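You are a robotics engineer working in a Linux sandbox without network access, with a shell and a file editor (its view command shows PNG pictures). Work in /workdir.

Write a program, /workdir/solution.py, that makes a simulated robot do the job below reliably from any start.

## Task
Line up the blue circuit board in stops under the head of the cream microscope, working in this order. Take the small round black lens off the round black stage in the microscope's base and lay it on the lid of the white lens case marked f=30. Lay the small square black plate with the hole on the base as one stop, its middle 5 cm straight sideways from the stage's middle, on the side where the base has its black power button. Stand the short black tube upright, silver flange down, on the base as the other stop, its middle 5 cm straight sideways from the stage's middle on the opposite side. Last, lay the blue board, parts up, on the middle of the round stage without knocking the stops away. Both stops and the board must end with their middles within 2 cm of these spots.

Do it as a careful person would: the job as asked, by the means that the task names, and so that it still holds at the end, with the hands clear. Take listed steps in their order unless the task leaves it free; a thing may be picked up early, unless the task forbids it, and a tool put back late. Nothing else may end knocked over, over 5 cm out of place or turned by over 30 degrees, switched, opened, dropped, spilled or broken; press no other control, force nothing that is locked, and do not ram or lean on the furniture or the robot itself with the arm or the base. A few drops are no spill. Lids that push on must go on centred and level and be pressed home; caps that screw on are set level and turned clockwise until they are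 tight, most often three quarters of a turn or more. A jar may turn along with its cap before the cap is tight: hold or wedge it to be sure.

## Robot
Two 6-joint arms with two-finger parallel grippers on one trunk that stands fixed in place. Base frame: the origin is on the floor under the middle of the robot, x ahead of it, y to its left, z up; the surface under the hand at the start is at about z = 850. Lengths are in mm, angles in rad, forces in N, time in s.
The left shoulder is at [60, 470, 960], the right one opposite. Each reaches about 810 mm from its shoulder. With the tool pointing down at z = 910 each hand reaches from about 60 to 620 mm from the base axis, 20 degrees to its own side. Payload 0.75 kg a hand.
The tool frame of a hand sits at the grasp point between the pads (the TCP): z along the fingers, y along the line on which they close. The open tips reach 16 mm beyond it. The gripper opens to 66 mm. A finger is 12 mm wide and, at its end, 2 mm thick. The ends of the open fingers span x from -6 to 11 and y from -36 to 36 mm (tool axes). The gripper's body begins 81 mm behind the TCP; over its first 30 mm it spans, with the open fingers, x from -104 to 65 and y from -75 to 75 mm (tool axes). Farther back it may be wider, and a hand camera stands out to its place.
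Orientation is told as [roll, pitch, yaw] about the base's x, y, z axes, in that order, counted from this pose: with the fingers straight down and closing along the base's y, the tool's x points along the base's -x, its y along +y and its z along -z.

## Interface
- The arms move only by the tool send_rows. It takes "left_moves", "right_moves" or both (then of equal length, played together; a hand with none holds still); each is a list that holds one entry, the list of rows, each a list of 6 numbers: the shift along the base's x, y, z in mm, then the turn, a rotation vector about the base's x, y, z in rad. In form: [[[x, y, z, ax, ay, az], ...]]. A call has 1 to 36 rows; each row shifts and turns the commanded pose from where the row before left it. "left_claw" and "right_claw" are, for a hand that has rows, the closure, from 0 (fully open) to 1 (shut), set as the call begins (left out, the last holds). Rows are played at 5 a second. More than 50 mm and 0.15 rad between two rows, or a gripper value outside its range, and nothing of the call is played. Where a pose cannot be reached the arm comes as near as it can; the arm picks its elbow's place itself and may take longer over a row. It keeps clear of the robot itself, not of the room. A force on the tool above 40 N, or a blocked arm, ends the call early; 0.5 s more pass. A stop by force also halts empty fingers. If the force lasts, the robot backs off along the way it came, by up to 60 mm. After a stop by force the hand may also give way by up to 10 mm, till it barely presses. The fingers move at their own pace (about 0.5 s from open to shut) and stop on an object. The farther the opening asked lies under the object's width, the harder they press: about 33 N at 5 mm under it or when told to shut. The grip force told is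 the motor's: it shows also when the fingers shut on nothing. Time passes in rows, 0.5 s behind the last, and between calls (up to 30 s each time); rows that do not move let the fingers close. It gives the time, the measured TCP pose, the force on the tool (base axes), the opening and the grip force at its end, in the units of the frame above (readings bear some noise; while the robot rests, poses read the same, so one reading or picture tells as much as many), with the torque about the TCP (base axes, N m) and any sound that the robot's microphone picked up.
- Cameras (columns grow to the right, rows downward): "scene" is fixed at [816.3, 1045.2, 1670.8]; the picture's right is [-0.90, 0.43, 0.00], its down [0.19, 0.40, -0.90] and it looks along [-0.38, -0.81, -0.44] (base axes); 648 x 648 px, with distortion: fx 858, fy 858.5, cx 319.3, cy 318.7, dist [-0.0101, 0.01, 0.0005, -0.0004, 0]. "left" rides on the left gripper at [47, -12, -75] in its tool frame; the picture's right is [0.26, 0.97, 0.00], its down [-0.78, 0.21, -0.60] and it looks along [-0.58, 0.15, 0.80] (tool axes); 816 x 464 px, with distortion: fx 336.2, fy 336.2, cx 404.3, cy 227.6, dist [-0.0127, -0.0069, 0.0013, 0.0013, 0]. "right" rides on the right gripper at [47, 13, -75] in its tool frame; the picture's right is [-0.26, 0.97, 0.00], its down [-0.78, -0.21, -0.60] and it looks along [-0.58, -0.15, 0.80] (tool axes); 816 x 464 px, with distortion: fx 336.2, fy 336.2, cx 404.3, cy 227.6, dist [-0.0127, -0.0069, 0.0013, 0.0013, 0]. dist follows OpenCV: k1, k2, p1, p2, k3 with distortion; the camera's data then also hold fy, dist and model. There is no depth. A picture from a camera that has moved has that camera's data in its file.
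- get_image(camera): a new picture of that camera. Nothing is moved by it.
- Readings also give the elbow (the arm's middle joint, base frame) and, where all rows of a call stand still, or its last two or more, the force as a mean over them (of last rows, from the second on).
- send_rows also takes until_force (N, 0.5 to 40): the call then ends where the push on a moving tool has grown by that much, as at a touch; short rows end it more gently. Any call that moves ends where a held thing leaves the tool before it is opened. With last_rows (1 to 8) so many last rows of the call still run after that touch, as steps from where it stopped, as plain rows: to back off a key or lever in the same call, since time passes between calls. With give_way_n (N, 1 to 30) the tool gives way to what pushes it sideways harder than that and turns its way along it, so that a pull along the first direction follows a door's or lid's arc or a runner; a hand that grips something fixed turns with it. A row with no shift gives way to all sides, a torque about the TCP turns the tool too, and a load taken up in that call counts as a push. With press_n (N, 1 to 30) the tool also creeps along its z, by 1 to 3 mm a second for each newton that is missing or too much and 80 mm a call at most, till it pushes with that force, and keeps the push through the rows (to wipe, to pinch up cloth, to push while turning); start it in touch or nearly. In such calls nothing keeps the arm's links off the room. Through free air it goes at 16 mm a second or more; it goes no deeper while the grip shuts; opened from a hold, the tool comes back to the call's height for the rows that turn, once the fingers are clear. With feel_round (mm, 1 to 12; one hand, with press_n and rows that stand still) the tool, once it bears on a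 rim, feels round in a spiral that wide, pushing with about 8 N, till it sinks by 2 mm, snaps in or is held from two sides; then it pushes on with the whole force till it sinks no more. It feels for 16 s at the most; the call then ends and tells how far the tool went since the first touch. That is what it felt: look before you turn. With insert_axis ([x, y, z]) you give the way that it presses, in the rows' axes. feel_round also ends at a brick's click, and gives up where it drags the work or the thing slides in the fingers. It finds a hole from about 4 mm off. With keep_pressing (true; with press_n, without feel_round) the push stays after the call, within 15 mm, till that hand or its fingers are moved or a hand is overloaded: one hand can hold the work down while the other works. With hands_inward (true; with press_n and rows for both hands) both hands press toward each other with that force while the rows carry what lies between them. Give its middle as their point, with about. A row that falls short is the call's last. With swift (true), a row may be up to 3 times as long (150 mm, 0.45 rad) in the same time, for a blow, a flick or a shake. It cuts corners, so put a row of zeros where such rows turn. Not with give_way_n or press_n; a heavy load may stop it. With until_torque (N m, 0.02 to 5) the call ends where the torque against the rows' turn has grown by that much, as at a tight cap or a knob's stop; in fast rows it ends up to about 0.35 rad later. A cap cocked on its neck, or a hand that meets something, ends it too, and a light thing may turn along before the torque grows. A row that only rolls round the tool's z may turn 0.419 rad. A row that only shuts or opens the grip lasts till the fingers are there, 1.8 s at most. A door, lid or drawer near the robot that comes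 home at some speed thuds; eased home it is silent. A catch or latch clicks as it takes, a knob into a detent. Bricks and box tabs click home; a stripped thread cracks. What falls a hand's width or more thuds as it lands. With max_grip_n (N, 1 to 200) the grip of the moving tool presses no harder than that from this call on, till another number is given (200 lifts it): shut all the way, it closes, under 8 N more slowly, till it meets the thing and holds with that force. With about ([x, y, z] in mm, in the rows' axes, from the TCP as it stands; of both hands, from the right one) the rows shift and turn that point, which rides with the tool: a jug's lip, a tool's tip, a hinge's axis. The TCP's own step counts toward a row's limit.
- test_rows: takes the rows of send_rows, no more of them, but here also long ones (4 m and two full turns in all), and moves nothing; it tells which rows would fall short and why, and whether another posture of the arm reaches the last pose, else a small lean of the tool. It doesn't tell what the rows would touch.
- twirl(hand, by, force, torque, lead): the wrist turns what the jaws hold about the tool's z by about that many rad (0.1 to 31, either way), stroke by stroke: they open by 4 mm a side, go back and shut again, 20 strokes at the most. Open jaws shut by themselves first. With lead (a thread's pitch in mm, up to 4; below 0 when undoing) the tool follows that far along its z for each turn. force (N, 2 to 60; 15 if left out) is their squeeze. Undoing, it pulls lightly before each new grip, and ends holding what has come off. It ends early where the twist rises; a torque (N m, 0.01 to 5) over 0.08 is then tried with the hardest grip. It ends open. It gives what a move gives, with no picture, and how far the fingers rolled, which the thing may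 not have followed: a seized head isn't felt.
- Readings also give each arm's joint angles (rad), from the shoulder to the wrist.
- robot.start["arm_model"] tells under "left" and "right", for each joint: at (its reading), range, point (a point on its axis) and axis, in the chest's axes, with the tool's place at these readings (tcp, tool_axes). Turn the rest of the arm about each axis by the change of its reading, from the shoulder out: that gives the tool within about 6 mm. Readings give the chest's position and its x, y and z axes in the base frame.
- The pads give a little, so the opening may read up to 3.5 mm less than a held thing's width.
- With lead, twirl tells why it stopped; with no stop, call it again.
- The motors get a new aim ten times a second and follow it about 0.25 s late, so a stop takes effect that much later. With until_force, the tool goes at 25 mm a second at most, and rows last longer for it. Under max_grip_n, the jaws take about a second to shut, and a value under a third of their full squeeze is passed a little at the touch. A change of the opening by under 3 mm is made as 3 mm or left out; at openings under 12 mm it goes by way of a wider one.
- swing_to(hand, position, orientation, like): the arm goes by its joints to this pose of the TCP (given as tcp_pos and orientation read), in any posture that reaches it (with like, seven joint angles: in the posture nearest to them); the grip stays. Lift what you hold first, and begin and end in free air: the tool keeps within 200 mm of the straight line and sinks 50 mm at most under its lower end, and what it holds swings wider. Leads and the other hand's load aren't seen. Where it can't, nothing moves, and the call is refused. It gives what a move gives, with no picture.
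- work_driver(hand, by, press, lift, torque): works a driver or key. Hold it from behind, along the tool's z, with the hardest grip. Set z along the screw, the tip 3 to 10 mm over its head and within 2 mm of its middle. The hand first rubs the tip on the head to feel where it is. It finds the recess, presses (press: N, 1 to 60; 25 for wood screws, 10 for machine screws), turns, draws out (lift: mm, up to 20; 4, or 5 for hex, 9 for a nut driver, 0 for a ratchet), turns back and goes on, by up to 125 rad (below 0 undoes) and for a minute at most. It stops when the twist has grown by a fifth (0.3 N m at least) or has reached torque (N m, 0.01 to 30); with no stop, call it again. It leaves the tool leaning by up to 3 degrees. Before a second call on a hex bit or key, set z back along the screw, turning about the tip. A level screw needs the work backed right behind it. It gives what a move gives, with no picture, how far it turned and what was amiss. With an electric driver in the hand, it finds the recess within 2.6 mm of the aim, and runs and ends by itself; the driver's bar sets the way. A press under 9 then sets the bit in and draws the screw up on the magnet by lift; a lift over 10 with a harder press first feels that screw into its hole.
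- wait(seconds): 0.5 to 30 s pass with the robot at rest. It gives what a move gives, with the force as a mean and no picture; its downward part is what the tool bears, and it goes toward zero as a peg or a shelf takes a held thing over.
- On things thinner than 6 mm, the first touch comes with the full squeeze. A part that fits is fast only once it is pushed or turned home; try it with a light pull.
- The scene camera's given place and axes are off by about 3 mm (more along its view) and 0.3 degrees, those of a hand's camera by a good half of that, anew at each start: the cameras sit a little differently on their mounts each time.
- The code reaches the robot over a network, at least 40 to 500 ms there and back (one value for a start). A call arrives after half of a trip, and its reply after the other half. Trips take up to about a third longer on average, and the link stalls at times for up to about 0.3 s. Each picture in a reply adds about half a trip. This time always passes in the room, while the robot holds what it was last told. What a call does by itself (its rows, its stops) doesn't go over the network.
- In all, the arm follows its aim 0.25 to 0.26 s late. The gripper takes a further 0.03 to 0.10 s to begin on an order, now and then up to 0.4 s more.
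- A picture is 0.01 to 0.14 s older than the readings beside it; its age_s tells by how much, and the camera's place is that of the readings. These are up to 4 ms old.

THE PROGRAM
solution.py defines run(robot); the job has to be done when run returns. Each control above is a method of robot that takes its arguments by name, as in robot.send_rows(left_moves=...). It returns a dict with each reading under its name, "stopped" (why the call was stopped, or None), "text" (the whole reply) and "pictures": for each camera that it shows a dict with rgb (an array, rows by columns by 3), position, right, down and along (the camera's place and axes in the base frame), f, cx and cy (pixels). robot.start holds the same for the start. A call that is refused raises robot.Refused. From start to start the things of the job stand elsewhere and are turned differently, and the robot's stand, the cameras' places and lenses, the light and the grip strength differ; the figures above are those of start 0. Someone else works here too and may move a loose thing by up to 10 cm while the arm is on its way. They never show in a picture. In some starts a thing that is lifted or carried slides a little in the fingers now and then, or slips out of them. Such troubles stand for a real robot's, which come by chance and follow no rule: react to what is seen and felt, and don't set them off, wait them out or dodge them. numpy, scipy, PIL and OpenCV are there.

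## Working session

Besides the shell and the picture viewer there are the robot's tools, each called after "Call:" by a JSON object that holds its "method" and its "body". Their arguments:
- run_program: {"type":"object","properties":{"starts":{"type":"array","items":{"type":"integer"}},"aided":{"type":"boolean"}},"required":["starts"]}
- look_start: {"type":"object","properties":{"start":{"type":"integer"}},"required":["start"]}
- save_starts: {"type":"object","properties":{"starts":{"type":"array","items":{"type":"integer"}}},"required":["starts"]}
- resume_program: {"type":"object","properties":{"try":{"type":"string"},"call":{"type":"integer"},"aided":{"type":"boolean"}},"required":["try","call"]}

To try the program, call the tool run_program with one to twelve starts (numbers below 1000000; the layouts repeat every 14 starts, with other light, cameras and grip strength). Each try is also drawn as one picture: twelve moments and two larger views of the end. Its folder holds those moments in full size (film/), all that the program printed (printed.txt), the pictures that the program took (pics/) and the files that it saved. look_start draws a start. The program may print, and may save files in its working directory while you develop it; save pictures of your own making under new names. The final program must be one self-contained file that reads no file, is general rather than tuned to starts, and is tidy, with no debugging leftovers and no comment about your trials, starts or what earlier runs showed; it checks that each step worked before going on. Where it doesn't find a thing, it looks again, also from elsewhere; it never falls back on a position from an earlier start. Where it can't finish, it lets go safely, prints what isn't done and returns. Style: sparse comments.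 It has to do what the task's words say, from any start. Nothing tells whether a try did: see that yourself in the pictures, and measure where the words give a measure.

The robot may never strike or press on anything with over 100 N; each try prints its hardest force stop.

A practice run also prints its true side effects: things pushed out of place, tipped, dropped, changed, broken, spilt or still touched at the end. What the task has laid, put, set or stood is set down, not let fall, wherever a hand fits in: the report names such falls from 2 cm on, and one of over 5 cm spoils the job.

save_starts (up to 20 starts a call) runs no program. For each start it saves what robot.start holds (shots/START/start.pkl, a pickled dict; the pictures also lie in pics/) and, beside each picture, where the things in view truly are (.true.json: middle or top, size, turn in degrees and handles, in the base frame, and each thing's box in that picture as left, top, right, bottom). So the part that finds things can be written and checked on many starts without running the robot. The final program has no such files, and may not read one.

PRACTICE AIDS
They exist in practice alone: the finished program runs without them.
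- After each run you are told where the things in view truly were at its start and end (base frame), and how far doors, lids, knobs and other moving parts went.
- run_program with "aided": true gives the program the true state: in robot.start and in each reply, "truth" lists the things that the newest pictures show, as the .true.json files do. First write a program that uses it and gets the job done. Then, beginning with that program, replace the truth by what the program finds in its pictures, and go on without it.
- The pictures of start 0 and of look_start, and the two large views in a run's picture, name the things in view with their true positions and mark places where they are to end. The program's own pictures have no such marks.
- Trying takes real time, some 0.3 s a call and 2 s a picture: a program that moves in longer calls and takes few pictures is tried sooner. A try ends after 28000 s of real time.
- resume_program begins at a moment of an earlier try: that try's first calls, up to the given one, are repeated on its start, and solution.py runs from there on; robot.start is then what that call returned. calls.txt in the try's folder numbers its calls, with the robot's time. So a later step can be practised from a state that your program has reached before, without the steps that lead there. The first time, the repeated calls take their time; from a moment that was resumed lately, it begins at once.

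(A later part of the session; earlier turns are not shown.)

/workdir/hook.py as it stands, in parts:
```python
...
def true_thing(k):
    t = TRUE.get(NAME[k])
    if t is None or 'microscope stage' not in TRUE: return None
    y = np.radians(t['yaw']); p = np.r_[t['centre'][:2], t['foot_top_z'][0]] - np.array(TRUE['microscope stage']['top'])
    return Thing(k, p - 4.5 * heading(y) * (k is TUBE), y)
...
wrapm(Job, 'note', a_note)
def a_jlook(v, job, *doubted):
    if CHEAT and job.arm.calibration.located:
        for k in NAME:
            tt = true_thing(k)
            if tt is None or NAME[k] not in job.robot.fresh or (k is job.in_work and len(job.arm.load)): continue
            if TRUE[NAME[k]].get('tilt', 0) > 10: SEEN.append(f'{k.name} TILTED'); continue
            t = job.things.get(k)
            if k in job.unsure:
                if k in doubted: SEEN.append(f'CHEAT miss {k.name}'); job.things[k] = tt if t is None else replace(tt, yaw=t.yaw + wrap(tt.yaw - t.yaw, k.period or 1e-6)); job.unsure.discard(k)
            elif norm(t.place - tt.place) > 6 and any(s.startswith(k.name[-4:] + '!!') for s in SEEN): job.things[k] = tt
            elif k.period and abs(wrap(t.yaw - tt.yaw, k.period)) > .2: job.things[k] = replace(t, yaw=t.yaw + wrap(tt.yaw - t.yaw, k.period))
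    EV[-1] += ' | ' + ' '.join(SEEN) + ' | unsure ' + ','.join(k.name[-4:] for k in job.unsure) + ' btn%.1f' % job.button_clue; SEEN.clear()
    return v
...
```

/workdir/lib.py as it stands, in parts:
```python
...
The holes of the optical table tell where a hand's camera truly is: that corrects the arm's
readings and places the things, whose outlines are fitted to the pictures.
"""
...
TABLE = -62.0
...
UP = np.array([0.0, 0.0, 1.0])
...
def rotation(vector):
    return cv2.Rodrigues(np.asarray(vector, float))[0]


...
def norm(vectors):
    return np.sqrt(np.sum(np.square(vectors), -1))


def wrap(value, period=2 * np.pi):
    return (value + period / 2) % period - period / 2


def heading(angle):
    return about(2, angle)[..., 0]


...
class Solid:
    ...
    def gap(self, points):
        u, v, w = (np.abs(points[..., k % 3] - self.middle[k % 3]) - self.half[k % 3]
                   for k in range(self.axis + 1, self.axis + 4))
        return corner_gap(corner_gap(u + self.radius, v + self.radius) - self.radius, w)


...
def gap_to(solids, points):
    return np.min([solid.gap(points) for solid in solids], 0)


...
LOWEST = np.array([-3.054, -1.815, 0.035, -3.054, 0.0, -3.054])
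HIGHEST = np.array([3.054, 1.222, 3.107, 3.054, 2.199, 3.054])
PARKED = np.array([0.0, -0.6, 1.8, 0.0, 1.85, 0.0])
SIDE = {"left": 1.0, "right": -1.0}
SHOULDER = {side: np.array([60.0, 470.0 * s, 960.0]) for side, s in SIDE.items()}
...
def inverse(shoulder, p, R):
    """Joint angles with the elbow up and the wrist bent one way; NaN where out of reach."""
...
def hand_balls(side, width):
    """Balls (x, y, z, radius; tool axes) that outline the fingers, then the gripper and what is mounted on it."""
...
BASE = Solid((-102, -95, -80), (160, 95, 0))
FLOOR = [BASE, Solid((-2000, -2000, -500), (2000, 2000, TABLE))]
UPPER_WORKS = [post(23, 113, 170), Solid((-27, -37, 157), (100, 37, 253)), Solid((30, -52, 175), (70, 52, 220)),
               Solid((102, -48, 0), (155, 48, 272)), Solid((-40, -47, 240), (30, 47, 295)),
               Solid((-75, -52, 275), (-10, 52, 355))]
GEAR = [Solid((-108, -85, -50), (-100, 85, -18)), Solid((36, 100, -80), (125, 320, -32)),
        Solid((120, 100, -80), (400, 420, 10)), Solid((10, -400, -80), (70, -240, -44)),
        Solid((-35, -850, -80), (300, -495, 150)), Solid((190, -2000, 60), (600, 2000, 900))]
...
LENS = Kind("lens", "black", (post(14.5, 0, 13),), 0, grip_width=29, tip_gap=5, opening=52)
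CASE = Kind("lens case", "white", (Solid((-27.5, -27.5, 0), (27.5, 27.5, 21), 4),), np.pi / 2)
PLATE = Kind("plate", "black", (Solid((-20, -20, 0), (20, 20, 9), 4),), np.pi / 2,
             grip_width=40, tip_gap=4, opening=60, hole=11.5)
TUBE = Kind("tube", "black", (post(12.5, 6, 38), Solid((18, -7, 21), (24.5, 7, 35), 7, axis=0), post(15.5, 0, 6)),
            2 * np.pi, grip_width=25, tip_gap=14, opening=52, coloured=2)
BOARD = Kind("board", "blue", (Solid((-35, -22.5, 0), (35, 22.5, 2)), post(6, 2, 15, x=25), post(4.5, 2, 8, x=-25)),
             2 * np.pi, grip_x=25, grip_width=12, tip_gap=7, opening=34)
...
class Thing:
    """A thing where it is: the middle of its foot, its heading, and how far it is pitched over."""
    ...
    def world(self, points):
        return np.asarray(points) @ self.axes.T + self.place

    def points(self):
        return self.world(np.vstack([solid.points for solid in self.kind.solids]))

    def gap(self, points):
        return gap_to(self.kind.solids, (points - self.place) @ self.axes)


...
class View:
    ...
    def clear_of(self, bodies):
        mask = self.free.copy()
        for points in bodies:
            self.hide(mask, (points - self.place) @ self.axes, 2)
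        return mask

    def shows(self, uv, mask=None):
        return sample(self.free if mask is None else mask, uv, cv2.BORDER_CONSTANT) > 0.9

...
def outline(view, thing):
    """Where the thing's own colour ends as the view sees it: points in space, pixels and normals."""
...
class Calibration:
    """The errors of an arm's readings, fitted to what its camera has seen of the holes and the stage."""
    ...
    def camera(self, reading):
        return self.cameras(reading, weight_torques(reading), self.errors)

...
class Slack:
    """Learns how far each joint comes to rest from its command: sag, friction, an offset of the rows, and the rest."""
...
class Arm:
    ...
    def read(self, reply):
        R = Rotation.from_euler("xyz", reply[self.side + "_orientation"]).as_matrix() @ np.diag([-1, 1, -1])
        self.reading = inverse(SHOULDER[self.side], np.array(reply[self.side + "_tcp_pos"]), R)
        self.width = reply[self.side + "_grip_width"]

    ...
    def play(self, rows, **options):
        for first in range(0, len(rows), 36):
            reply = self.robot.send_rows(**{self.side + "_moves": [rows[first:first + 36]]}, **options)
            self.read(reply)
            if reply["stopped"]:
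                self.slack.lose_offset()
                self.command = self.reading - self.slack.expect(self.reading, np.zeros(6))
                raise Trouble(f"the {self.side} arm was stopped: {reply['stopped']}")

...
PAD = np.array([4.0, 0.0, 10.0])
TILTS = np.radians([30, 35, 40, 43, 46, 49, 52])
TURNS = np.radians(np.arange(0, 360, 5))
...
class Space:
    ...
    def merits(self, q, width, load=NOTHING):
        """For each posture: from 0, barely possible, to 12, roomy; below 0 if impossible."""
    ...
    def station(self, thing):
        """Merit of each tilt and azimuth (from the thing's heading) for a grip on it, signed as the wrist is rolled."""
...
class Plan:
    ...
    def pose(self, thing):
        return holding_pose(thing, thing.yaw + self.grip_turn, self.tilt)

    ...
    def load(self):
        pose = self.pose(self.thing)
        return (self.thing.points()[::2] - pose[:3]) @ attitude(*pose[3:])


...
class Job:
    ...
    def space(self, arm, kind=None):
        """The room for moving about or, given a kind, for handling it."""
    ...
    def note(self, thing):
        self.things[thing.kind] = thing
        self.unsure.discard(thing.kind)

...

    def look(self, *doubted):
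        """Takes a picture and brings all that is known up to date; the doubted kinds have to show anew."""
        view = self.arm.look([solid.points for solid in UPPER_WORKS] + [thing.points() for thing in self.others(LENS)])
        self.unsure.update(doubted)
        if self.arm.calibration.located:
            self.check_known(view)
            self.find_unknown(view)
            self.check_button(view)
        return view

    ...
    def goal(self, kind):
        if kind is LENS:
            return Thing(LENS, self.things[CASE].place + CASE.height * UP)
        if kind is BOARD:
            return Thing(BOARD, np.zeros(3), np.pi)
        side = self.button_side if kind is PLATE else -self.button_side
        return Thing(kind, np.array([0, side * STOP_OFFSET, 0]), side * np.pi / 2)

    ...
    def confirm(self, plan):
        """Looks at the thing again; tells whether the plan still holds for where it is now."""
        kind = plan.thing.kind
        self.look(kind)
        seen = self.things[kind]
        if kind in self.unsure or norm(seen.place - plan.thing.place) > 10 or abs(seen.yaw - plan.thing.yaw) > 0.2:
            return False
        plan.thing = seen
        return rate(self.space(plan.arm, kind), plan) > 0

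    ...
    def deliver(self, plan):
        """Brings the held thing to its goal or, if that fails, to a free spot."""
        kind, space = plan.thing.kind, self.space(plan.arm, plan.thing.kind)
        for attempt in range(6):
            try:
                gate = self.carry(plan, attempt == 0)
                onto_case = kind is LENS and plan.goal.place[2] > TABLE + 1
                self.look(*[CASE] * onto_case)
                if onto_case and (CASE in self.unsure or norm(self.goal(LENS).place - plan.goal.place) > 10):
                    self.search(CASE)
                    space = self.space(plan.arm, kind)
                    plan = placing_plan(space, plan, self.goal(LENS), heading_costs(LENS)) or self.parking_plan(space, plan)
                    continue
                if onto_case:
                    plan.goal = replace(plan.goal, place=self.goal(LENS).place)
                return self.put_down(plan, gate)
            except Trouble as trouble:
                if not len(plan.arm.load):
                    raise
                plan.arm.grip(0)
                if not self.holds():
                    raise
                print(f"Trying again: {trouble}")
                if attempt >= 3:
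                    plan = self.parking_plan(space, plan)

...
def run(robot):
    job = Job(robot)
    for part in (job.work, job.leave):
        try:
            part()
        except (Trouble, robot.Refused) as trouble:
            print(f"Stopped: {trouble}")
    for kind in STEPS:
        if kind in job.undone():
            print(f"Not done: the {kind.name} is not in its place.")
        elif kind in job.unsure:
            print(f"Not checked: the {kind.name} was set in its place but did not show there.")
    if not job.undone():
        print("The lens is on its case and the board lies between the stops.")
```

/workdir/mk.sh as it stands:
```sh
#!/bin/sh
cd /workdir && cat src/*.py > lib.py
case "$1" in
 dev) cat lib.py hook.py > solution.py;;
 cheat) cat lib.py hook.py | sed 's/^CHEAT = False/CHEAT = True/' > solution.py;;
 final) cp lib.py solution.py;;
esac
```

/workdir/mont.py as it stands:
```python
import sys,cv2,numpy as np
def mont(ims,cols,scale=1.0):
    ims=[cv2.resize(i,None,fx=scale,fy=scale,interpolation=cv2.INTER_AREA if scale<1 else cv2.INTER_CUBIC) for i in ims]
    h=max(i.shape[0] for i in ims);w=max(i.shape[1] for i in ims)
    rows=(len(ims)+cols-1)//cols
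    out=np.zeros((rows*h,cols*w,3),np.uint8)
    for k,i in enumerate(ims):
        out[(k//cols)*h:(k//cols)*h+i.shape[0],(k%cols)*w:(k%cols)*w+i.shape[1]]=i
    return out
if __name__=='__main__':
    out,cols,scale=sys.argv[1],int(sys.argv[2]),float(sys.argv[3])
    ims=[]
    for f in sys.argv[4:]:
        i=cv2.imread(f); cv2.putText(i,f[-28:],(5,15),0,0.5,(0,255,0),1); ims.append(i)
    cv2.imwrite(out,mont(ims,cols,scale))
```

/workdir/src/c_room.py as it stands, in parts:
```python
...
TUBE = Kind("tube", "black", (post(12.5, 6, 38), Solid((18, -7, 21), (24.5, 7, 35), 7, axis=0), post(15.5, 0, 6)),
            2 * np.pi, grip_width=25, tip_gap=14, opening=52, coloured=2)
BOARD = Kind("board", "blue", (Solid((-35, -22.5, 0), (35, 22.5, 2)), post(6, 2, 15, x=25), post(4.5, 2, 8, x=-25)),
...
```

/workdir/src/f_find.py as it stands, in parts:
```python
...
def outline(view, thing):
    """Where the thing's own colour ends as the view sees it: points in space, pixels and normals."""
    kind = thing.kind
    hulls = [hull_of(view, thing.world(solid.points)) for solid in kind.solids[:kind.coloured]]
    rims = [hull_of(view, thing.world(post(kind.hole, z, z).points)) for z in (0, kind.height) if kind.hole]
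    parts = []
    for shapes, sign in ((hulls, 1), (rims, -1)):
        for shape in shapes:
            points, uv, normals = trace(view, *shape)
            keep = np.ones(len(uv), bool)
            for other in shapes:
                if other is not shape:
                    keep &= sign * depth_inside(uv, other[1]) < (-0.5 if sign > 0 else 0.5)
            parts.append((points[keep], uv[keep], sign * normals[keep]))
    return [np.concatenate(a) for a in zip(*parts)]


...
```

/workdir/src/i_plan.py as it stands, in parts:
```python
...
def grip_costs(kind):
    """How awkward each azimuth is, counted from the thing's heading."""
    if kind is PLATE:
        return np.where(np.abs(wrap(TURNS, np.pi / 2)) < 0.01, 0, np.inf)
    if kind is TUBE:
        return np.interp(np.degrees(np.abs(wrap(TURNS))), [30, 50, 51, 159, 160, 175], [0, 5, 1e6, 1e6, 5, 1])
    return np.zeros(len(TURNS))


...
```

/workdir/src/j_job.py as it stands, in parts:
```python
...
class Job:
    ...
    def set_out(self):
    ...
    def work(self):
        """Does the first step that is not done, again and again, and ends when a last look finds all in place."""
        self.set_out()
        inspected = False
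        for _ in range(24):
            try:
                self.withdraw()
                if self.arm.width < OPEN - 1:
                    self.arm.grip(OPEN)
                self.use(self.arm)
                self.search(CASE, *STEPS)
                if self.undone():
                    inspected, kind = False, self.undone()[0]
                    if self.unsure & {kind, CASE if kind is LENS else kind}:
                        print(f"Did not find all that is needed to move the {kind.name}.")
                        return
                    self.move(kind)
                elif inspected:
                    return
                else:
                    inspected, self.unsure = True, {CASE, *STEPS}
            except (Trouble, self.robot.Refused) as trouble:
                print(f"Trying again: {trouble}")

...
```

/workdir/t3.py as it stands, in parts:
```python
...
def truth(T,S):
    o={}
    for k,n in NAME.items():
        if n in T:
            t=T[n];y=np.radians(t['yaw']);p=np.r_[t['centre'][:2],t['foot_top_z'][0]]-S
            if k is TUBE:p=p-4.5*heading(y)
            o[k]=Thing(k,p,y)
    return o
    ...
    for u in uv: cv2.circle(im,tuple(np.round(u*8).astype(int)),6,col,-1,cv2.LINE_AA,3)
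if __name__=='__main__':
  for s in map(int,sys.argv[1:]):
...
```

```bash
cd /workdir && sed -i 's/self.look(\*\[CASE\] \* onto_case)/self.look({CASE} if onto_case else ())/; s/def look(self, \*doubted):/def look(self, doubted=()):/; s/self.look(kind)/self.look({kind})/' src/j_job.py && sed -i 's/def a_jlook(v, job, \*doubted):/def a_jlook(v, job, doubted=()):/' hook.py && ./mk.sh cheat && cat > fake.py <<'E'
"""kinematic stand-in: flow, planner and recovery without perception"""
import sys,time,io,contextlib,traceback
import lib
from lib import *
from dev import load
from t3 import truth
np.set_printoptions(precision=1,suppress=True,linewidth=200)
class Refused(Exception):pass
class Fake:
    Refused=Refused
    def __init__(s,n,seed,pm,ps,pf):
        d,T=load(n);s.start=d;s.S=np.array(T['microscope stage']['top']);s.T=truth(T,s.S);s.rng=np.random.default_rng(seed);s.ev=[];s.n=0;s.t=0
        s.pose={c:(np.array(d[c+'_tcp_pos']),Rotation.from_euler('xyz',d[c+'_orientation']).as_matrix()@np.diag([-1,1,-1])) for c in SIDE}
        s.w={c:66. for c in SIDE};s.held=None;s.ps,s.pf=ps,pf;s.worst=(99,'');s.order=[]
        s.tomove={k for k in s.T if s.rng.random()<pm}
    def free(s,k,p0,r):
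        for _ in range(300):
            p=p0+s.rng.uniform(.3,1)*r*heading(s.rng.uniform(0,7));p[2]=0
            g=BASE.gap(p-5*UP);size=max(norm(Thing(k,np.zeros(3)).points()[:,:2]))
            if -size*.8<BASE.gap(p*[1,1,0]+[0,0,-40])<size+2 :continue
            p[2]=0 if g<0 else TABLE
            if r>60 and abs(p[2]-p0[2])>1:continue
            if p[0]<-285 or p[0]>70 or gap_to(GEAR+[t for kk,t in s.T.items() if kk is not k],p+5*UP)<size+3:continue
            return Thing(k,p,s.T[k].yaw+s.rng.normal(0,.3))
    def reply(s,stop=None):
        o={'stopped':stop,'pictures':s.start['pictures']}
        for c,(p,R) in s.pose.items():
            o[c+'_tcp_pos']=p;o[c+'_orientation']=Rotation.from_matrix(R@np.diag([-1,1,-1])).as_euler('xyz');o[c+'_grip_width']=s.w[c]
        return o
    def get_image(s,camera):return s.reply()
    def send_rows(s,**k):
        s.n+=1;c='left' if 'left_moves' in k else 'right';rows=np.array(k[c+'_moves'][0]);s.t+=len(rows)*.2+.8
        assert np.isfinite(rows).all() and len(rows)<=36 and norm(rows[:,:3]).max()<=50 and norm(rows[:,3:]).max()<=.15
        p,R=s.pose[c]
        if c+'_claw' in k:
            w=66*(1-k[c+'_claw'])
            if s.held and w>s.w[c]:
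                kk=s.held[0];t=s.T[kk];s.held=None;s.order.append(kk.name[-4:]+c[0]);lv=min((TABLE,0,TABLE+21),key=lambda z:abs(z-t.place[2]))
                if abs(lv-t.place[2])>5:s.ev.append(f'FALL {kk.name} {t.place}')
                s.T[kk]=replace(t,place=np.r_[t.place[:2],lv])
            elif w==0 and not s.held:
                for kk,t in s.T.items():
                    if kk.grip_width and norm((t.world([kk.grip_x,0,0])-(p-s.S+R@PAD))[:2])<6:s.held=kk,(t.place-p+s.S)@R,t.yaw-np.arctan2(R[0,1],-R[1,1])
            s.w[c]=s.held[0].grip_width-1 if s.held else w
        stop_at=s.rng.integers(len(rows)) if s.rng.random()<s.pf else -1
        for i,r in enumerate(rows):
            p,R=p+r[:3],rotation(r[3:])@R;s.pose[c]=p,R;q=inverse(SHOULDER[c],p,R)
            if not(np.all(q>LOWEST) and np.all(q<HIGHEST)):s.ev.append(f'LIMIT {s.n} {q}')
            b=hand_balls(c,s.w[c]);P=p-s.S+b[:,:3]@R.T
            for nm,ob in [('works',UPPER_WORKS+GEAR+FLOOR)]+[(kk.name,[t]) for kk,t in s.T.items() if not(s.held and s.held[0] is kk) and not(s.w[c]<kk.opening+1 and kk.grip_width and norm(t.place-p+s.S)<60) and not(kk is CASE and norm(t.place-p+s.S)<60)]:
                s.worst=min(s.worst,((gap_to(ob,P)-b[:,3]).min(),f'{nm}@{s.n}'))
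            if s.held:
                kk,off,dy=s.held;s.T[kk]=Thing(kk,p-s.S+R@off,np.arctan2(R[0,1],-R[1,1])+dy)
                if norm(r[:3])>5 and s.rng.random()<s.ps and (t:=s.free(kk,s.T[kk].place,40)):
                    s.T[kk]=t;s.held=None;s.w[c]=0;s.ev.append(f'slip {kk.name} {t.place}');return s.reply('left the tool')
            for kk in list(s.tomove):
                if 120<norm(s.T[kk].place-p+s.S)<170 and s.job.target is kk or (kk is CASE and s.held and norm(s.T[kk].place-p+s.S)<200):
                    s.tomove.discard(kk)
                    if t:=s.free(kk,s.T[kk].place,100):s.T[kk]=t;s.ev.append(f'moved {kk.name} {t.place} {np.degrees(wrap(t.yaw)):.0f}')
            if i==stop_at:s.ev.append(f'stop{s.n}');return s.reply('force')
        return s.reply()
def flook(job,doubted=()):
    a=job.arm;R=job.robot;R.t+=1;R.looks+=1;v=a.optics;v.place,v.axes=a.calibration.camera(a.reading);job.unsure.update(doubted)
    a.calibration.records+=[(0,0,0)]
    for k,t in R.T.items():
        if R.held and R.held[0] is k:continue
        vis=lambda t:v.shows(outline(v,t)[1],v.clear_of([u.points for u in UPPER_WORKS]+[BASE.points]*int(t.place[2]<-1))).mean()
        if vis(t)>.55 and norm(t.place-v.place)<450:
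            o=job.things.get(k);job.note(t if o is None else replace(t,yaw=o.yaw+wrap(t.yaw-o.yaw,k.period or 1e-6)))
        elif k in job.things and vis(job.things[k])>.85 and norm(job.things[k].place-t.place)>15:job.unsure.add(k)
    return v
Job.look=flook
Job.find_stage=lambda j:np.r_[j.robot.S[:2],0]
Slack.expect=lambda s,q,w:np.zeros(6)
_p=Job.plan
def plan(j,k):
    j.robot.job=j;j.target=k;p=_p(j,k);j.robot.merits.append(round(p.merit));return p
Job.plan=plan;Job.target=None
def one(n,seed,pm=0,ps=0,pf=0):
    R=Fake(n,seed,pm,ps,pf);R.looks=0;R.merits=[];R.job=Job;out=io.StringIO();t0=time.time()
    with contextlib.redirect_stdout(out):
        try:run(R)
        except Exception:print(traceback.format_exc()[-500:])
    T=R.T;ok=norm(T[LENS].place-T[CASE].place-21*UP)<11 and norm(T[PLATE].place-[0,50,0])<10 and norm(T[TUBE].place+[0,50,0])<10 and norm(T[BOARD].place)<12
    return ok,R,out.getvalue(),time.time()-t0
if __name__=='__main__':
    a,b=map(int,sys.argv[1:3]);pr=[float(x) for x in sys.argv[3:6]];quiet=len(sys.argv)>6;good=0
    for seed in range(a,b):
        ok,R,out,dt=one(seed%14,seed,*pr);good+=ok
        odd=R.worst[0]<1 or any(e[:4] in('FALL','LIMI') for e in R.ev)
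        if not(quiet and ok and not odd):
            L=[l for l in out.split('\n') if l and 'lens is on' not in l and 'was stopped' not in l]
            print(seed,seed%14,'ok' if ok else 'FAIL',f't{R.t:.0f} looks{R.looks} cpu{dt:.0f} gap{R.worst[0]:.1f} {R.worst[1]}',R.merits[:9],' '.join(R.order),R.ev[:5],list(dict.fromkeys(L))[:8])
    print(good,'of',b-a)
E
export OMP_NUM_THREADS=1 OPENBLAS_NUM_THREADS=1; python3 fake.py 0 14 0 0 0
```

```text
0 0 ok t207 looks26 cpu4 gap2.4 works@31 [8, 9, 12, 9] lensr later tuber oardr [] []
1 1 ok t215 looks26 cpu3 gap2.4 works@32 [8, 3, 12, 9] lensr later tuber oardr [] []
2 2 ok t239 looks27 cpu5 gap2.4 works@33 [8, 12, 12, 11] lensr later tuber oardr [] []
3 3 ok t202 looks25 cpu4 gap2.4 works@30 [3, 9, 12, 9] lensr later tuber oardr [] []
4 4 ok t201 looks24 cpu3 gap2.4 works@29 [8, 3, 11, 9] lensl latel tubel oardl [] []
5 5 ok t201 looks26 cpu3 gap2.4 works@29 [8, 9, 12, 9] lensr later tuber oardr [] []
6 6 ok t208 looks24 cpu3 gap2.4 works@30 [8, 11, 12, 9] lensr later tuber oardr [] []
7 7 ok t254 looks28 cpu3 gap2.4 works@33 [8, 9, 12, 10] lensl latel tuber oardr [] []
8 8 ok t208 looks26 cpu3 gap2.4 works@30 [8, 9, 12, 9] lensr later tuber oardr [] []
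9 9 ok t234 looks28 cpu3 gap2.4 works@33 [8, 9, 12, 10] lensl latel tuber oardr [] []
10 10 FAIL t126 looks13 cpu31 gap2.4 works@29 [8, 6] lensl latel [] ['Trying again: found no way to move the tube', 'Not done: the tube is not in its place.', 'Not done: the board is not in its place.']
11 11 ok t212 looks24 cpu4 gap2.4 works@29 [8, 6, 12, 9] lensr later tuber oardr [] []
12 12 ok t238 looks26 cpu4 gap2.4 works@34 [8, 7, 12, 9] lensl latel tubel oardl [] []
13 13 ok t215 looks26 cpu3 gap2.4 works@33 [8, 12, 12, 9] lensl latel tubel oardl [] []
13 of 14
```

```bash
cd /workdir && cat > p4.py <<'E'
from lib import *
from dev import load
from t3 import truth
np.set_printoptions(precision=1,suppress=True,linewidth=220)
class FR:
    def __init__(s,d): s.start=d
def setup(s):
    d,T=load(s);S=np.array(T['microscope stage']['top']);TT=truth(T,S);j=Job(FR(d))
    for a in j.arms:a.calibration=Calibration(a.side,np.r_[S[:2],0]);a.reading=PARKED.copy()
    j.things=TT;j.unsure=set();j.arm=j.arms[0];return j
def show(st,yaw):
    o=[]
    for t,row in zip(TILTS,st):
        i=np.nonzero(row)[0]
        if len(i):o.append(f't{np.degrees(t):.0f}: '+' '.join(f'{np.degrees(wrap(TURNS[k]+yaw)):.0f}:{row[k]:.0f}' for k in i[::2]))
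    print('\n'.join(o))
if __name__=='__main__':
    j=setup(10);j.things[PLATE]=j.goal(PLATE);j.things[LENS]=j.goal(LENS)
    for a in j.arms:
        sp=j.space(a,TUBE);print(a.side,a.shoulder,j.things[TUBE].place,np.degrees(j.things[TUBE].yaw));show(sp.station(j.things[TUBE]),j.things[TUBE].yaw);print('goal');show(sp.station(j.goal(TUBE)),j.goal(TUBE).yaw)
E
python3 p4.py
```

```text
left [-540.  320.   48.] [ -54. -130.  -62.] -64.0

goal
t30: -5:2 5:0
t35: -15:2 -5:3 5:4
t40: -15:1 -5:5 5:7 15:2
t43: -15:2 -5:8 5:8 15:4
t46: -20:2 -10:8 0:11 10:7 20:2
t49: -25:1 -15:8 -5:12 5:10 15:6
t52: -25:3 -15:11 -5:12 5:11 15:7
right [-540. -620.   48.] [ -54. -130.  -62.] -64.0
t30: 31:-1 51:0 61:1
t35: 31:-2 51:2 61:5 71:3
t40: 26:-1 36:-5 51:5 61:8 71:6 81:3
t43: 26:-1 36:-6 51:8 61:10 71:8 81:4
t46: 26:-2 36:-6 51:10 61:11 71:9 81:6 91:0
t49: 21:-0 31:-4 41:-4 56:4 66:4 76:4 86:4
goal
```

```bash
cd /workdir && python3 - <<'E'
def sub(f,a,b):
    s=open(f).read(); assert s.count(a)==1,(f,a,s.count(a)); open(f,'w').write(s.replace(a,b))
sub('src/i_plan.py','[30, 50, 51, 159, 160, 175], [0, 5, 1e6, 1e6, 5, 1]','[30, 50, 51, 139, 140, 160, 175], [0, 5, 1e6, 1e6, 14, 5, 1]')
sub('src/c_room.py','tip_gap=14, opening=52','tip_gap=14, opening=58')
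sub('fake.py',"('works',UPPER_WORKS+GEAR+FLOOR)","('works',UPPER_WORKS+GEAR)")
E
./mk.sh cheat; export OMP_NUM_THREADS=1 OPENBLAS_NUM_THREADS=1; python3 fake.py 10 11 0 0 0; (python3 fake.py 14 42 0.4 0.01 0.03 q > v/f1.txt &) ; python3 fake.py 42 70 0.4 0.01 0.03 q; sleep 20; cat v/f1.txt
```

```text
10 10 FAIL t250 looks27 cpu5 gap10.8 works@9 [8, 6, 6, 11, 5] lensl latel tuber tubel [] ['^^^^^^^^^^^^^^^^^', '  File "/workdir/lib.py", line 318, in shows', '    return sample(self.free if mask is None else mask, uv, cv2.BORDER_CONSTANT) > 0.9', '           ~~~~~~^^^^^^^^^^^^^^^^^^^^^^^^^^^^^^^^^^^^^^^^^^^^^^^^^^^^^^^^^^^^^^', '  File "/workdir/lib.py", line 260, in sample', '    flat = cv2.remap(image, uv.reshape(-1, uv.shape[-2], 2), None, cv2.INTER_LINEAR, borderMode=outside)', '                            ~~~~~~~~~~^^^^^^^^^^^^^^^^^^^^^', 'ValueError: cannot reshape array of size 0 into shape (0,2)']
0 of 1
48 6 FAIL t76 looks8 cpu6 gap13.8 works@10 [8, 12] lensr ['moved lens [-35.4  -6.6   0. ] 179', 'stop13', 'stop16', 'stop17'] ['Trying again: found no way to move the lens', 'Not done: the lens is not in its place.', 'Not done: the plate is not in its place.', 'Not done: the tube is not in its place.', 'Not done: the board is not in its place.']
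49 7 FAIL t5 looks0 cpu0 gap79.1 works@1 []  ['stop1'] ['Not done: the lens is not in its place.', 'Not done: the plate is not in its place.', 'Not done: the tube is not in its place.', 'Not done: the board is not in its place.']
52 10 FAIL t356 looks35 cpu10 gap10.8 works@13 [8, 6, 6, 6, 3, 7, 6, 11, 5] lensl latel tuber tubel ['stop3', 'stop23', 'moved tube [ -62.9 -179.7  -62. ] -72', 'slip tube [-104.9 -147.3  -62. ]', 'slip tube [ -67.2 -136.2  -62. ]'] ['^^^^^^^^^^^^^^^^^', '  File "/workdir/lib.py", line 318, in shows', '    return sample(self.free if mask is None else mask, uv, cv2.BORDER_CONSTANT) > 0.9', '           ~~~~~~^^^^^^^^^^^^^^^^^^^^^^^^^^^^^^^^^^^^^^^^^^^^^^^^^^^^^^^^^^^^^^', '  File "/workdir/lib.py", line 260, in sample', '    flat = cv2.remap(image, uv.reshape(-1, uv.shape[-2], 2), None, cv2.INTER_LINEAR, borderMode=outside)', '                            ~~~~~~~~~~^^^^^^^^^^^^^^^^^^^^^', 'ValueError: cannot reshape array of size 0 into shape (0,2)']
59 3 FAIL t8 looks0 cpu0 gap94.6 works@2 []  ['stop2'] ['Not done: the lens is not in its place.', 'Not done: the plate is not in its place.', 'Not done: the tube is not in its place.', 'Not done: the board is not in its place.']
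66 10 FAIL t318 looks35 cpu11 gap2.9 works@26 [8, 6, 1, 6, 6, 11, 11, 5] lensl latel tuber tubel ['moved plate [-126.1 -130.4  -62. ] 51', 'slip tube [ -35.8 -129.1  -62. ]', 'slip tube [-187.4 -247.9  -62. ]', 'stop87'] ['^^^^^^^^^^^^^^^^^', '  File "/workdir/lib.py", line 318, in shows', '    return sample(self.free if mask is None else mask, uv, cv2.BORDER_CONSTANT) > 0.9', '           ~~~~~~^^^^^^^^^^^^^^^^^^^^^^^^^^^^^^^^^^^^^^^^^^^^^^^^^^^^^^^^^^^^^^', '  File "/workdir/lib.py", line 260, in sample', '    flat = cv2.remap(image, uv.reshape(-1, uv.shape[-2], 2), None, cv2.INTER_LINEAR, borderMode=outside)', '                            ~~~~~~~~~~^^^^^^^^^^^^^^^^^^^^^', 'ValueError: cannot reshape array of size 0 into shape (0,2)']
23 of 28
16 2 FAIL t3 looks0 cpu0 gap99.0  []  ['stop1'] ['Not done: the lens is not in its place.', 'Not done: the plate is not in its place.', 'Not done: the tube is not in its place.', 'Not done: the board is not in its place.']
24 10 FAIL t257 looks28 cpu5 gap10.8 works@24 [8, 12, 6, 6, 11, 5] lensl latel tuber tubel ['moved lens [55.8 18.3  0. ] -169'] ['^^^^^^^^^^^^^^^^^', '  File "/workdir/lib.py", line 318, in shows', '    return sample(self.free if mask is None else mask, uv, cv2.BORDER_CONSTANT) > 0.9', '           ~~~~~~^^^^^^^^^^^^^^^^^^^^^^^^^^^^^^^^^^^^^^^^^^^^^^^^^^^^^^^^^^^^^^', '  File "/workdir/lib.py", line 260, in sample', '    flat = cv2.remap(image, uv.reshape(-1, uv.shape[-2], 2), None, cv2.INTER_LINEAR, borderMode=outside)', '                            ~~~~~~~~~~^^^^^^^^^^^^^^^^^^^^^', 'ValueError: cannot reshape array of size 0 into shape (0,2)']
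27 13 FAIL t5 looks0 cpu0 gap99.0  []  ['stop2'] ['Not done: the lens is not in its place.', 'Not done: the plate is not in its place.', 'Not done: the tube is not in its place.', 'Not done: the board is not in its place.']
29 1 FAIL t2 looks0 cpu0 gap99.0  []  ['stop1'] ['Not done: the lens is not in its place.', 'Not done: the plate is not in its place.', 'Not done: the tube is not in its place.', 'Not done: the board is not in its place.']
35 7 FAIL t5 looks0 cpu0 gap79.1 works@1 []  ['stop1'] ['Not done: the lens is not in its place.', 'Not done: the plate is not in its place.', 'Not done: the tube is not in its place.', 'Not done: the board is not in its place.']
38 10 FAIL t300 looks32 cpu9 gap10.8 works@9 [8, 10, 6, 6, 6, 11, 5] lensl latel tuber tubel ['moved lens case [-217.2  230.8  -62. ] -34', 'slip lens [-240.   288.7  -62. ]', 'stop51'] ['^^^^^^^^^^^^^^^^^', '  File "/workdir/lib.py", line 318, in shows', '    return sample(self.free if mask is None else mask, uv, cv2.BORDER_CONSTANT) > 0.9', '           ~~~~~~^^^^^^^^^^^^^^^^^^^^^^^^^^^^^^^^^^^^^^^^^^^^^^^^^^^^^^^^^^^^^^', '  File "/workdir/lib.py", line 260, in sample', '    flat = cv2.remap(image, uv.reshape(-1, uv.shape[-2], 2), None, cv2.INTER_LINEAR, borderMode=outside)', '                            ~~~~~~~~~~^^^^^^^^^^^^^^^^^^^^^', 'ValueError: cannot reshape array of size 0 into shape (0,2)']
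22 of 28
```

```bash
cd /workdir && python3 - <<'E'
def sub(f,a,b):
    s=open(f).read(); assert s.count(a)==1,(f,a,s.count(a)); open(f,'w').write(s.replace(a,b))
sub('src/f_find.py','''    return [np.concatenate(a) for a in zip(*parts)]
''','''    points, uv, normals = (np.concatenate(a) for a in zip(*parts))
    return (points, uv, normals) if len(uv) else (thing.place[None], np.full((1, 2), -1e3), np.eye(1, 2))
''')
f='src/j_job.py'
sub(f,'''        self.set_out()
        inspected = False
        for _ in range(24):
            try:
''','''        inspected = False
        for _ in range(24):
            try:
                if self.arm is None:
                    self.set_out()
''')
sub('fake.py',"print(traceback.format_exc()[-500:])","print(' '.join(traceback.format_exc().split())[-260:])")
sub('fake.py',"and 'was stopped' not in l]","and 'was stopped' not in l and 'Not done' not in l]")
E
./mk.sh cheat; export OMP_NUM_THREADS=1 OPENBLAS_NUM_THREADS=1; python3 fake.py 10 11 0 0 0
```

```text
10 10 ok t291 looks32 cpu6 gap10.8 works@9 [8, 6, 6, 11, 5] lensl latel tuber tubel oardl [] []
1 of 1
```

Call:
{"method": "run_program", "body": {"starts": [0,1,10,7], "aided": true}}

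```text
start 0: the program ran to its end; ended at 234 s after 94 calls; force stops 0; side effects: none; picture: runs/009_start0/film.png
truly, at the start (base frame, mm): mounted lens middle [550.0, -300.0, 918.0], turned -180.0 degrees; lens case middle [511.0, -108.0, 861.0], turned 86.0 degrees; cage plate middle [290.0, -236.0, 854.0], turned -12.0 degrees; microscope stage top [550.0, -300.0, 912.0], turned -90.0 degrees; post holder middle [319.0, -307.0, 869.0], turned -65.0 degrees; photodiode board middle [371.0, -537.0, 858.0], turned -180.0 degrees; microscope head middle [576.0, -300.0, 1120.0], slid to 23.8 (shut 0.0, open 24.0); microscope zoom knob middle [600.0, -252.0, 1110.0], turned to 0.0 degrees (shut 0.0, open 120.0); stereo microscope power button middle [447.0, -230.0, 878.0], slid to -0.0 (shut 0.0, open 2.0); stereo microscope middle [580.0, -300.0, 1016.0], turned -90.0 degrees; microscope focus knob middle [680.0, -337.0, 1000.0], turned to 297.3 degrees (shut 0.0, open 300.0); fibre holder middle [590.0, -560.0, 858.0], turned 180.0 degrees
truly, at the end (base frame, mm): mounted lens middle [510.0, -107.0, 878.0], turned 180.0 degrees; lens case middle [511.0, -108.0, 861.0], turned 86.0 degrees; cage plate middle [551.0, -248.0, 916.0], turned 0.0 degrees; microscope stage top [550.0, -300.0, 912.0], turned -90.0 degrees; post holder middle [554.0, -354.0, 931.0], turned -27.0 degrees; photodiode board middle [550.0, -300.0, 920.0], turned -180.0 degrees; microscope head middle [576.0, -300.0, 1120.0], slid to 23.8 (shut 0.0, open 24.0); microscope zoom knob middle [600.0, -252.0, 1110.0], turned to 0.0 degrees (shut 0.0, open 120.0)
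truly, parts that move: microscope head slides from 0 (shut) to 24 (open) mm: 23.8 at the start, 23.8 to 23.8 on the way, 23.8 at the end; microscope zoom knob turns from 0 (shut) to 120 (open) degrees: 0 at the start, 0 to 0 on the way, 0 at the end; stereo microscope power button slides from 0 (shut) to 2 (open) mm: -0 at the start, -0 to -0 on the way, -0 at the end; microscope focus knob turns from 0 (shut) to 300 (open) degrees: 297.3 at the start, 297.3 to 297.3 on the way, 297.3 at the end
The lens is on its case and the board lies between the stops.
calls 94 looks 28 t 234 cpu 16 miss 0 bad 2

start 1: the program ran to its end; ended at 214 s after 84 calls; force stops 0; side effects: none; picture: runs/009_start1/film.png
truly, at the start (base frame, mm): mounted lens middle [600.0, -350.0, 918.0], turned -180.0 degrees; lens case middle [394.0, -130.0, 861.0], turned 36.0 degrees; cage plate middle [449.0, -302.0, 854.0], turned 24.0 degrees; microscope stage top [600.0, -350.0, 912.0], turned -90.0 degrees; post holder middle [520.0, -492.0, 869.0], turned -173.0 degrees; photodiode board middle [428.0, -569.0, 858.0], turned -180.0 degrees; microscope head middle [626.0, -350.0, 1120.0], slid to 23.8 (shut 0.0, open 24.0); microscope zoom knob middle [650.0, -302.0, 1110.0], turned to 0.0 degrees (shut 0.0, open 120.0); stereo microscope power button middle [497.0, -280.0, 878.0], slid to -0.0 (shut 0.0, open 2.0)
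truly, at the end (base frame, mm): mounted lens middle [392.0, -129.0, 878.0], turned -179.0 degrees; lens case middle [394.0, -130.0, 861.0], turned 36.0 degrees; cage plate middle [600.0, -298.0, 916.0], turned 90.0 degrees; microscope stage top [600.0, -350.0, 912.0], turned -90.0 degrees; post holder middle [596.0, -402.0, 931.0], turned -160.0 degrees; photodiode board middle [599.0, -348.0, 920.0], turned 180.0 degrees; microscope head middle [626.0, -350.0, 1120.0], slid to 23.8 (shut 0.0, open 24.0)
truly, parts that move: microscope head slides from 0 (shut) to 24 (open) mm: 23.8 at the start, 23.8 to 23.8 on the way, 23.8 at the end; microscope zoom knob turns from 0 (shut) to 120 (open) degrees: 0 at the start, 0 to 0 on the way, 0 at the end; stereo microscope power button slides from 0 (shut) to 2 (open) mm: -0 at the start, -0 to -0 on the way, -0 at the end; microscope focus knob turns from 0 (shut) to 300 (open) degrees: 297.3 at the start, 297.2 to 297.3 on the way, 297.2 at the end
The lens is on its case and the board lies between the stops.
calls 84 looks 24 t 214 cpu 12 miss 0 bad 2

start 10: the program ran to its end; ended at 282 s after 116 calls; force stops 0; side effects: none; picture: runs/009_start10/film.png
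truly, at the start (base frame, mm): mounted lens middle [600.0, 150.0, 918.0], turned 180.0 degrees; lens case middle [402.0, 347.0, 861.0], turned -7.0 degrees; cage plate middle [455.0, 64.0, 854.0], turned 49.0 degrees; microscope stage top [600.0, 150.0, 912.0], turned -90.0 degrees; post holder middle [548.0, 16.0, 869.0], turned -64.0 degrees; photodiode board middle [559.0, -83.0, 858.0], turned 180.0 degrees; stereo microscope power button middle [497.0, 220.0, 878.0], slid to -0.0 (shut 0.0, open 2.0); microscope head middle [626.0, 150.0, 1120.0], slid to 23.8 (shut 0.0, open 24.0); stereo microscope middle [630.0, 150.0, 1016.0], turned -90.0 degrees; parts box middle [675.0, 360.0, 864.0], turned -92.0 degrees; microscope focus knob middle [730.0, 112.0, 1000.0], turned to 297.3 degrees (shut 0.0, open 300.0); fibre holder middle [640.0, -110.0, 858.0], turned 180.0 degrees; plastic wrapping film middle [497.0, 568.0, 853.0], its own corners [[609.0, 700.0, 858.0], [371.0, 675.0, 850.0], [407.0, 436.0, 856.0], [596.0, 456.0, 850.0]], 92% lying open
truly, at the end (base frame, mm): mounted lens middle [405.0, 347.0, 878.0], turned 170.0 degrees; lens case middle [402.0, 347.0, 861.0], turned -7.0 degrees; cage plate middle [600.0, 202.0, 916.0], turned 90.0 degrees; microscope stage top [600.0, 150.0, 912.0], turned -90.0 degrees; post holder middle [602.0, 94.0, 931.0], turned -55.0 degrees; photodiode board middle [600.0, 152.0, 920.0], turned -180.0 degrees; plastic wrapping film middle [497.0, 568.0, 853.0], its own corners [[609.0, 700.0, 858.0], [371.0, 675.0, 850.0], [407.0, 436.0, 856.0], [596.0, 456.0, 850.0]], 92% lying open; fusion splicer power button middle [613.0, -390.0, 958.0], slid to -0.0 (shut 0.0, open 2.0); fusion splicer splice button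 middle [613.0, -605.0, 958.0], slid to -0.0 (shut 0.0, open 2.0)
truly, parts that move: stereo microscope power button slides from 0 (shut) to 2 (open) mm: -0 at the start, -0 to -0 on the way, -0 at the end; microscope head slides from 0 (shut) to 24 (open) mm: 23.8 at the start, 23.8 to 23.8 on the way, 23.8 at the end; microscope focus knob turns from 0 (shut) to 300 (open) degrees: 297.3 at the start, 297.2 to 297.3 on the way, 297.2 at the end; fusion splicer power button slides from 0 (shut) to 2 (open) mm: -0 at the start, -0 to -0 on the way, -0 at the end; splicer wind cover turns from 0 (shut) to 100 (open) degrees: -0 at the start, -0 to -0 on the way, -0 at the end; hand power meter power button slides from 0 (shut) to 2 (open) mm: -0 at the start, -0 to -0 on the way, -0 at the end; fusion splicer splice button slides from 0 (shut) to 2 (open) mm: -0 at the start, -0 to -0 on the way, -0 at the end
The lens is on its case and the board lies between the stops.
calls 116 looks 32 t 282 cpu 17 miss 3 bad 3

start 7: the program ran to its end; ended at 272 s after 103 calls; force stops 0; side effects: none; picture: runs/009_start7/film.png
truly, at the start (base frame, mm): mounted lens middle [550.0, 0.0, 918.0], turned 180.0 degrees; lens case middle [298.0, 231.0, 861.0], turned -90.0 degrees; cage plate middle [319.0, 14.0, 854.0], turned -173.0 degrees; microscope stage top [550.0, 0.0, 912.0], turned -90.0 degrees; post holder middle [304.0, -74.0, 869.0], turned 65.0 degrees; photodiode board middle [496.0, -172.0, 858.0], turned 180.0 degrees; stereo microscope power button middle [447.0, 70.0, 878.0], slid to -0.0 (shut 0.0, open 2.0); microscope head middle [576.0, 0.0, 1120.0], slid to 23.8 (shut 0.0, open 24.0); stereo microscope middle [580.0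, 0.0, 1016.0], turned -90.0 degrees; microscope focus knob middle [680.0, -38.0, 1000.0], turned to 297.3 degrees (shut 0.0, open 300.0); plastic wrapping film middle [447.0, 418.0, 853.0], its own corners [[559.0, 550.0, 858.0], [321.0, 525.0, 850.0], [357.0, 286.0, 856.0], [546.0, 306.0, 850.0]], 92% lying open; parts box middle [625.0, 210.0, 864.0], turned -92.0 degrees; fibre holder middle [590.0, -260.0, 858.0], turned 180.0 degrees
truly, at the end (base frame, mm): mounted lens middle [300.0, 227.0, 878.0], turned 177.0 degrees; lens case middle [299.0, 231.0, 861.0], turned -90.0 degrees; cage plate middle [551.0, 51.0, 916.0], turned 180.0 degrees; microscope stage top [550.0, 0.0, 912.0], turned -90.0 degrees; post holder middle [554.0, -50.0, 931.0], turned 22.0 degrees; photodiode board middle [549.0, 5.0, 920.0], turned 179.0 degrees; plastic wrapping film middle [447.0, 418.0, 853.0], its own corners [[559.0, 550.0, 858.0], [321.0, 525.0, 850.0], [357.0, 286.0, 856.0], [546.0, 306.0, 850.0]], 92% lying open; fusion splicer power button middle [563.0, -540.0, 958.0], slid to -0.0 (shut 0.0, open 2.0)
truly, parts that move: stereo microscope power button slides from 0 (shut) to 2 (open) mm: -0 at the start, -0 to -0 on the way, -0 at the end; microscope head slides from 0 (shut) to 24 (open) mm: 23.8 at the start, 23.8 to 23.8 on the way, 23.8 at the end; microscope focus knob turns from 0 (shut) to 300 (open) degrees: 297.3 at the start, 297.2 to 297.3 on the way, 297.2 at the end; fusion splicer power button slides from 0 (shut) to 2 (open) mm: -0 at the start, -0 to -0 on the way, -0 at the end
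The lens is on its case and the board lies between the stops.
calls 103 looks 29 t 272 cpu 17 miss 4 bad 2
```

```bash
cd /workdir && for r in runs/009_*; do echo $r; grep -E 'CHEAT|!!|TROUBLE|STOP' $r/events.txt | cut -c1-200; done; grep -E 'look|PLAN' runs/009_start7/events.txt | cut -c1-150
```

```text
runs/009_start0
 look 0 call 4 r cam [-151.  -85.  168.] grid stage w 65.9 | lens0.7 tube0.4 oard!! [-179. -237.  -62.] e[ 0.2 -0.3  0. ] y180 late0.8 | unsure case btn0.0
 look 26 call 90 r cam [ -90. -143.  287.] grid  w 65.9 | late1.2 tube1.1 oard2.2 lens!! [-37. 216. -62.] e[  2.6  23.  -21. ] y0 | unsure case btn0.0
runs/009_start1
 look 0 call 4 r cam [-154.  -63.  170.] grid stage w 66.1 | lens0.8 late0.8 oard!! [-171. -220.  -62.] e[ 0.7 -0.5  0. ] y180 tube1.4 | unsure case btn0.0
 look 14 call 54 r cam [-80. -74. 135.] grid stage w 23.4 | case!! [-207.  224.  -62.] e[-1.   4.4  0. ] y-1 | unsure  btn0.0
runs/009_start10
 look 1 call 6 l cam [-151.   22.  253.] grid stage w 66.0 | late0.5 lens0.8 oard!! [ -40. -235.  -62.] e[ 1.3 -1.8  0. ] y-180 tube1.4 | unsure case btn0.0
 look 10 call 39 l cam [-92.  62. 122.] grid stage w 38.9 | oard!! [ -37. -235.  -62.] e[ 3.8 -1.6  0. ] y-1 | unsure  btn0.0
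 look 15 call 54 r cam [ -50. -184.  103.] grid  w 66.0 | CHEAT miss tube | unsure  btn0.0
 look 16 call 57 r cam [ -48. -165.   55.] grid  w 58.0 | CHEAT miss tube | unsure  btn0.0
 look 19 call 71 r cam [-198. -175.  101.] grid  w 66.0 | CHEAT miss tube | unsure  btn0.0
 look 30 call 112 l cam [-62. 159. 215.] grid stage w 66.0 | case0.6 lens1.1 tube!! [ -0. -51.   0.] e[0.5 1.1 0. ] y19 oard0.9 | unsure late btn0.0
runs/009_start7
 look 1 call 6 r cam [-139. -162.  220.] grid stage w 65.9 | lens0.4 late1.0 tube0.9 oard!! [ -53. -171.  -62.] e[0.5 0.5 0. ] y180 | unsure case btn0.0
 look 9 call 29 l cam [-290.  347.  117.] grid  w 28.5 | CHEAT miss lens case | unsure  btn1.2
 look 17 call 61 r cam [-230. -118.  107.] grid  w 65.9 | CHEAT miss tube | unsure  btn1.2
 look 18 call 64 r cam [-233.  -98.   62.] grid  w 58.1 | CHEAT miss tube | unsure  btn1.2
 look 21 call 78 r cam [-15. -92. 172.] grid  w 65.9 | late1.5 CHEAT miss tube | unsure  btn1.2
 look 27 call 100 r cam [-129. -196.  282.] grid  w 65.5 | late1.0 tube0.1 oard1.7 lens!! [-257.  255.  -62.] e[ -7.5  28.5 -21. ] y0 | unsure case btn1.2
 look 0 call 4 r cam [-159.  -78.  164.] grid stage w 65.9 | lens1.1 late0.9 tube0.6 | unsure case,oard btn0.0
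 look 1 call 6 r cam [-139. -162.  220.] grid stage w 65.9 | lens0.4 late1.0 tube0.9 oard!! [ -53. -171.  -62.] e[0.5 0.5 0. ] y180 | unsure case btn0
 look 2 call 8 r cam [-139.  -63.  256.] grid stage w 65.9 | lens1.0 late0.6 tube0.3 oard1.2 | unsure case btn0.0
 look 3 call 10 r cam [-286.   92.  224.] grid  w 65.9 | case1.2 | unsure  btn1.2
PLAN lens left m8.3 tilt 52 az -65>-65 [ 1.  -0.4  0. ] > [-251.7  232.2  -41. ]
 look 4 call 13 l cam [-80. 191. 249.] grid stage w 65.9 | lens0.4 case0.9 | unsure  btn1.2
 look 5 call 15 l cam [-92. 135. 170.] grid  w 65.9 | lens0.4 late0.1 | unsure  btn1.2
 look 6 call 17 l cam [-190.  141.  277.] grid stage w 65.9 | lens0.7 late0.2 | unsure  btn1.2
 look 7 call 20 l cam [-23.  84. 142.] grid stage w 65.9 | lens1.6 | unsure  btn1.2
 look 8 call 23 l cam [-12.  46. 109.] grid stage w 51.9 | lens1.6 | unsure  btn1.2
 look 9 call 29 l cam [-290.  347.  117.] grid  w 28.5 | CHEAT miss lens case | unsure  btn1.2
 look 10 call 32 l cam [-258.  274.   68.] grid  w 28.1 |  | unsure  btn1.2
 look 11 call 37 l cam [-265.  291.  111.] grid  w 65.9 | case0.9 lens0.9 | unsure  btn1.2
PLAN plate left m9.0 tilt 40 az 7>0 [-231.1   13.8  -62. ] > [ 0. 52.  0.]
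 look 12 call 40 l cam [-274.   21.   98.] grid  w 65.9 | late0.7 oard1.8 | unsure  btn1.2
 look 13 call 43 l cam [-253.   26.   52.] grid  w 60.1 | late0.8 | unsure  btn1.2
 look 14 call 51 l cam [-92.  66. 125.] grid stage w 38.6 |  | unsure  btn1.2
 look 15 call 53 l cam [-31.  66. 114.] grid stage w 38.6 |  | unsure  btn1.2
 look 16 call 58 l cam [-67.  66. 148.] grid stage w 65.9 | late0.7 | unsure  btn1.2
PLAN tube right m12.0 tilt 40 az 94>50 [-247.7  -78.3  -62. ] > [  0. -52.   0.]
 look 17 call 61 r cam [-230. -118.  107.] grid  w 65.9 | CHEAT miss tube | unsure  btn1.2
 look 18 call 64 r cam [-233.  -98.   62.] grid  w 58.1 | CHEAT miss tube | unsure  btn1.2
 look 19 call 70 r cam [ -46. -130.  138.] grid stage w 23.4 |  | unsure  btn1.2
 look 20 call 73 r cam [-10. -76. 126.] grid  w 23.4 | late1.7 | unsure  btn1.2
 look 21 call 78 r cam [-15. -92. 172.] grid  w 65.9 | late1.5 CHEAT miss tube | unsure  btn1.2
PLAN board right m8.5 tilt 43 az 15>15 [ -52.7 -173.2  -62. ] > [0. 0. 0.]
 look 22 call 81 r cam [-118. -199.   99.] grid  w 65.9 | oard1.7 | unsure  btn1.2
 look 23 call 84 r cam [ -98. -190.   55.] grid  w 33.9 | oard1.6 | unsure  btn1.2
 look 24 call 90 r cam [-115.  -28.  126.] grid  w 10.5 |  | unsure  btn1.2
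 look 25 call 93 r cam [-52. -20. 118.] grid  w 10.5 | late1.4 tube1.2 | unsure  btn1.2
 look 26 call 98 r cam [-66. -25. 163.] grid stage w 65.5 | late1.1 tube1.1 oard1.3 | unsure  btn1.2
 look 27 call 100 r cam [-129. -196.  282.] grid  w 65.5 | late1.0 tube0.1 oard1.7 lens!! [-257.  255.  -62.] e[ -7.5  28.5 -21. ] y0 | unsure case bt
 look 28 call 102 r cam [-310.  114.  212.] grid  w 65.5 | case1.7 lens1.5 | unsure  btn1.2
```

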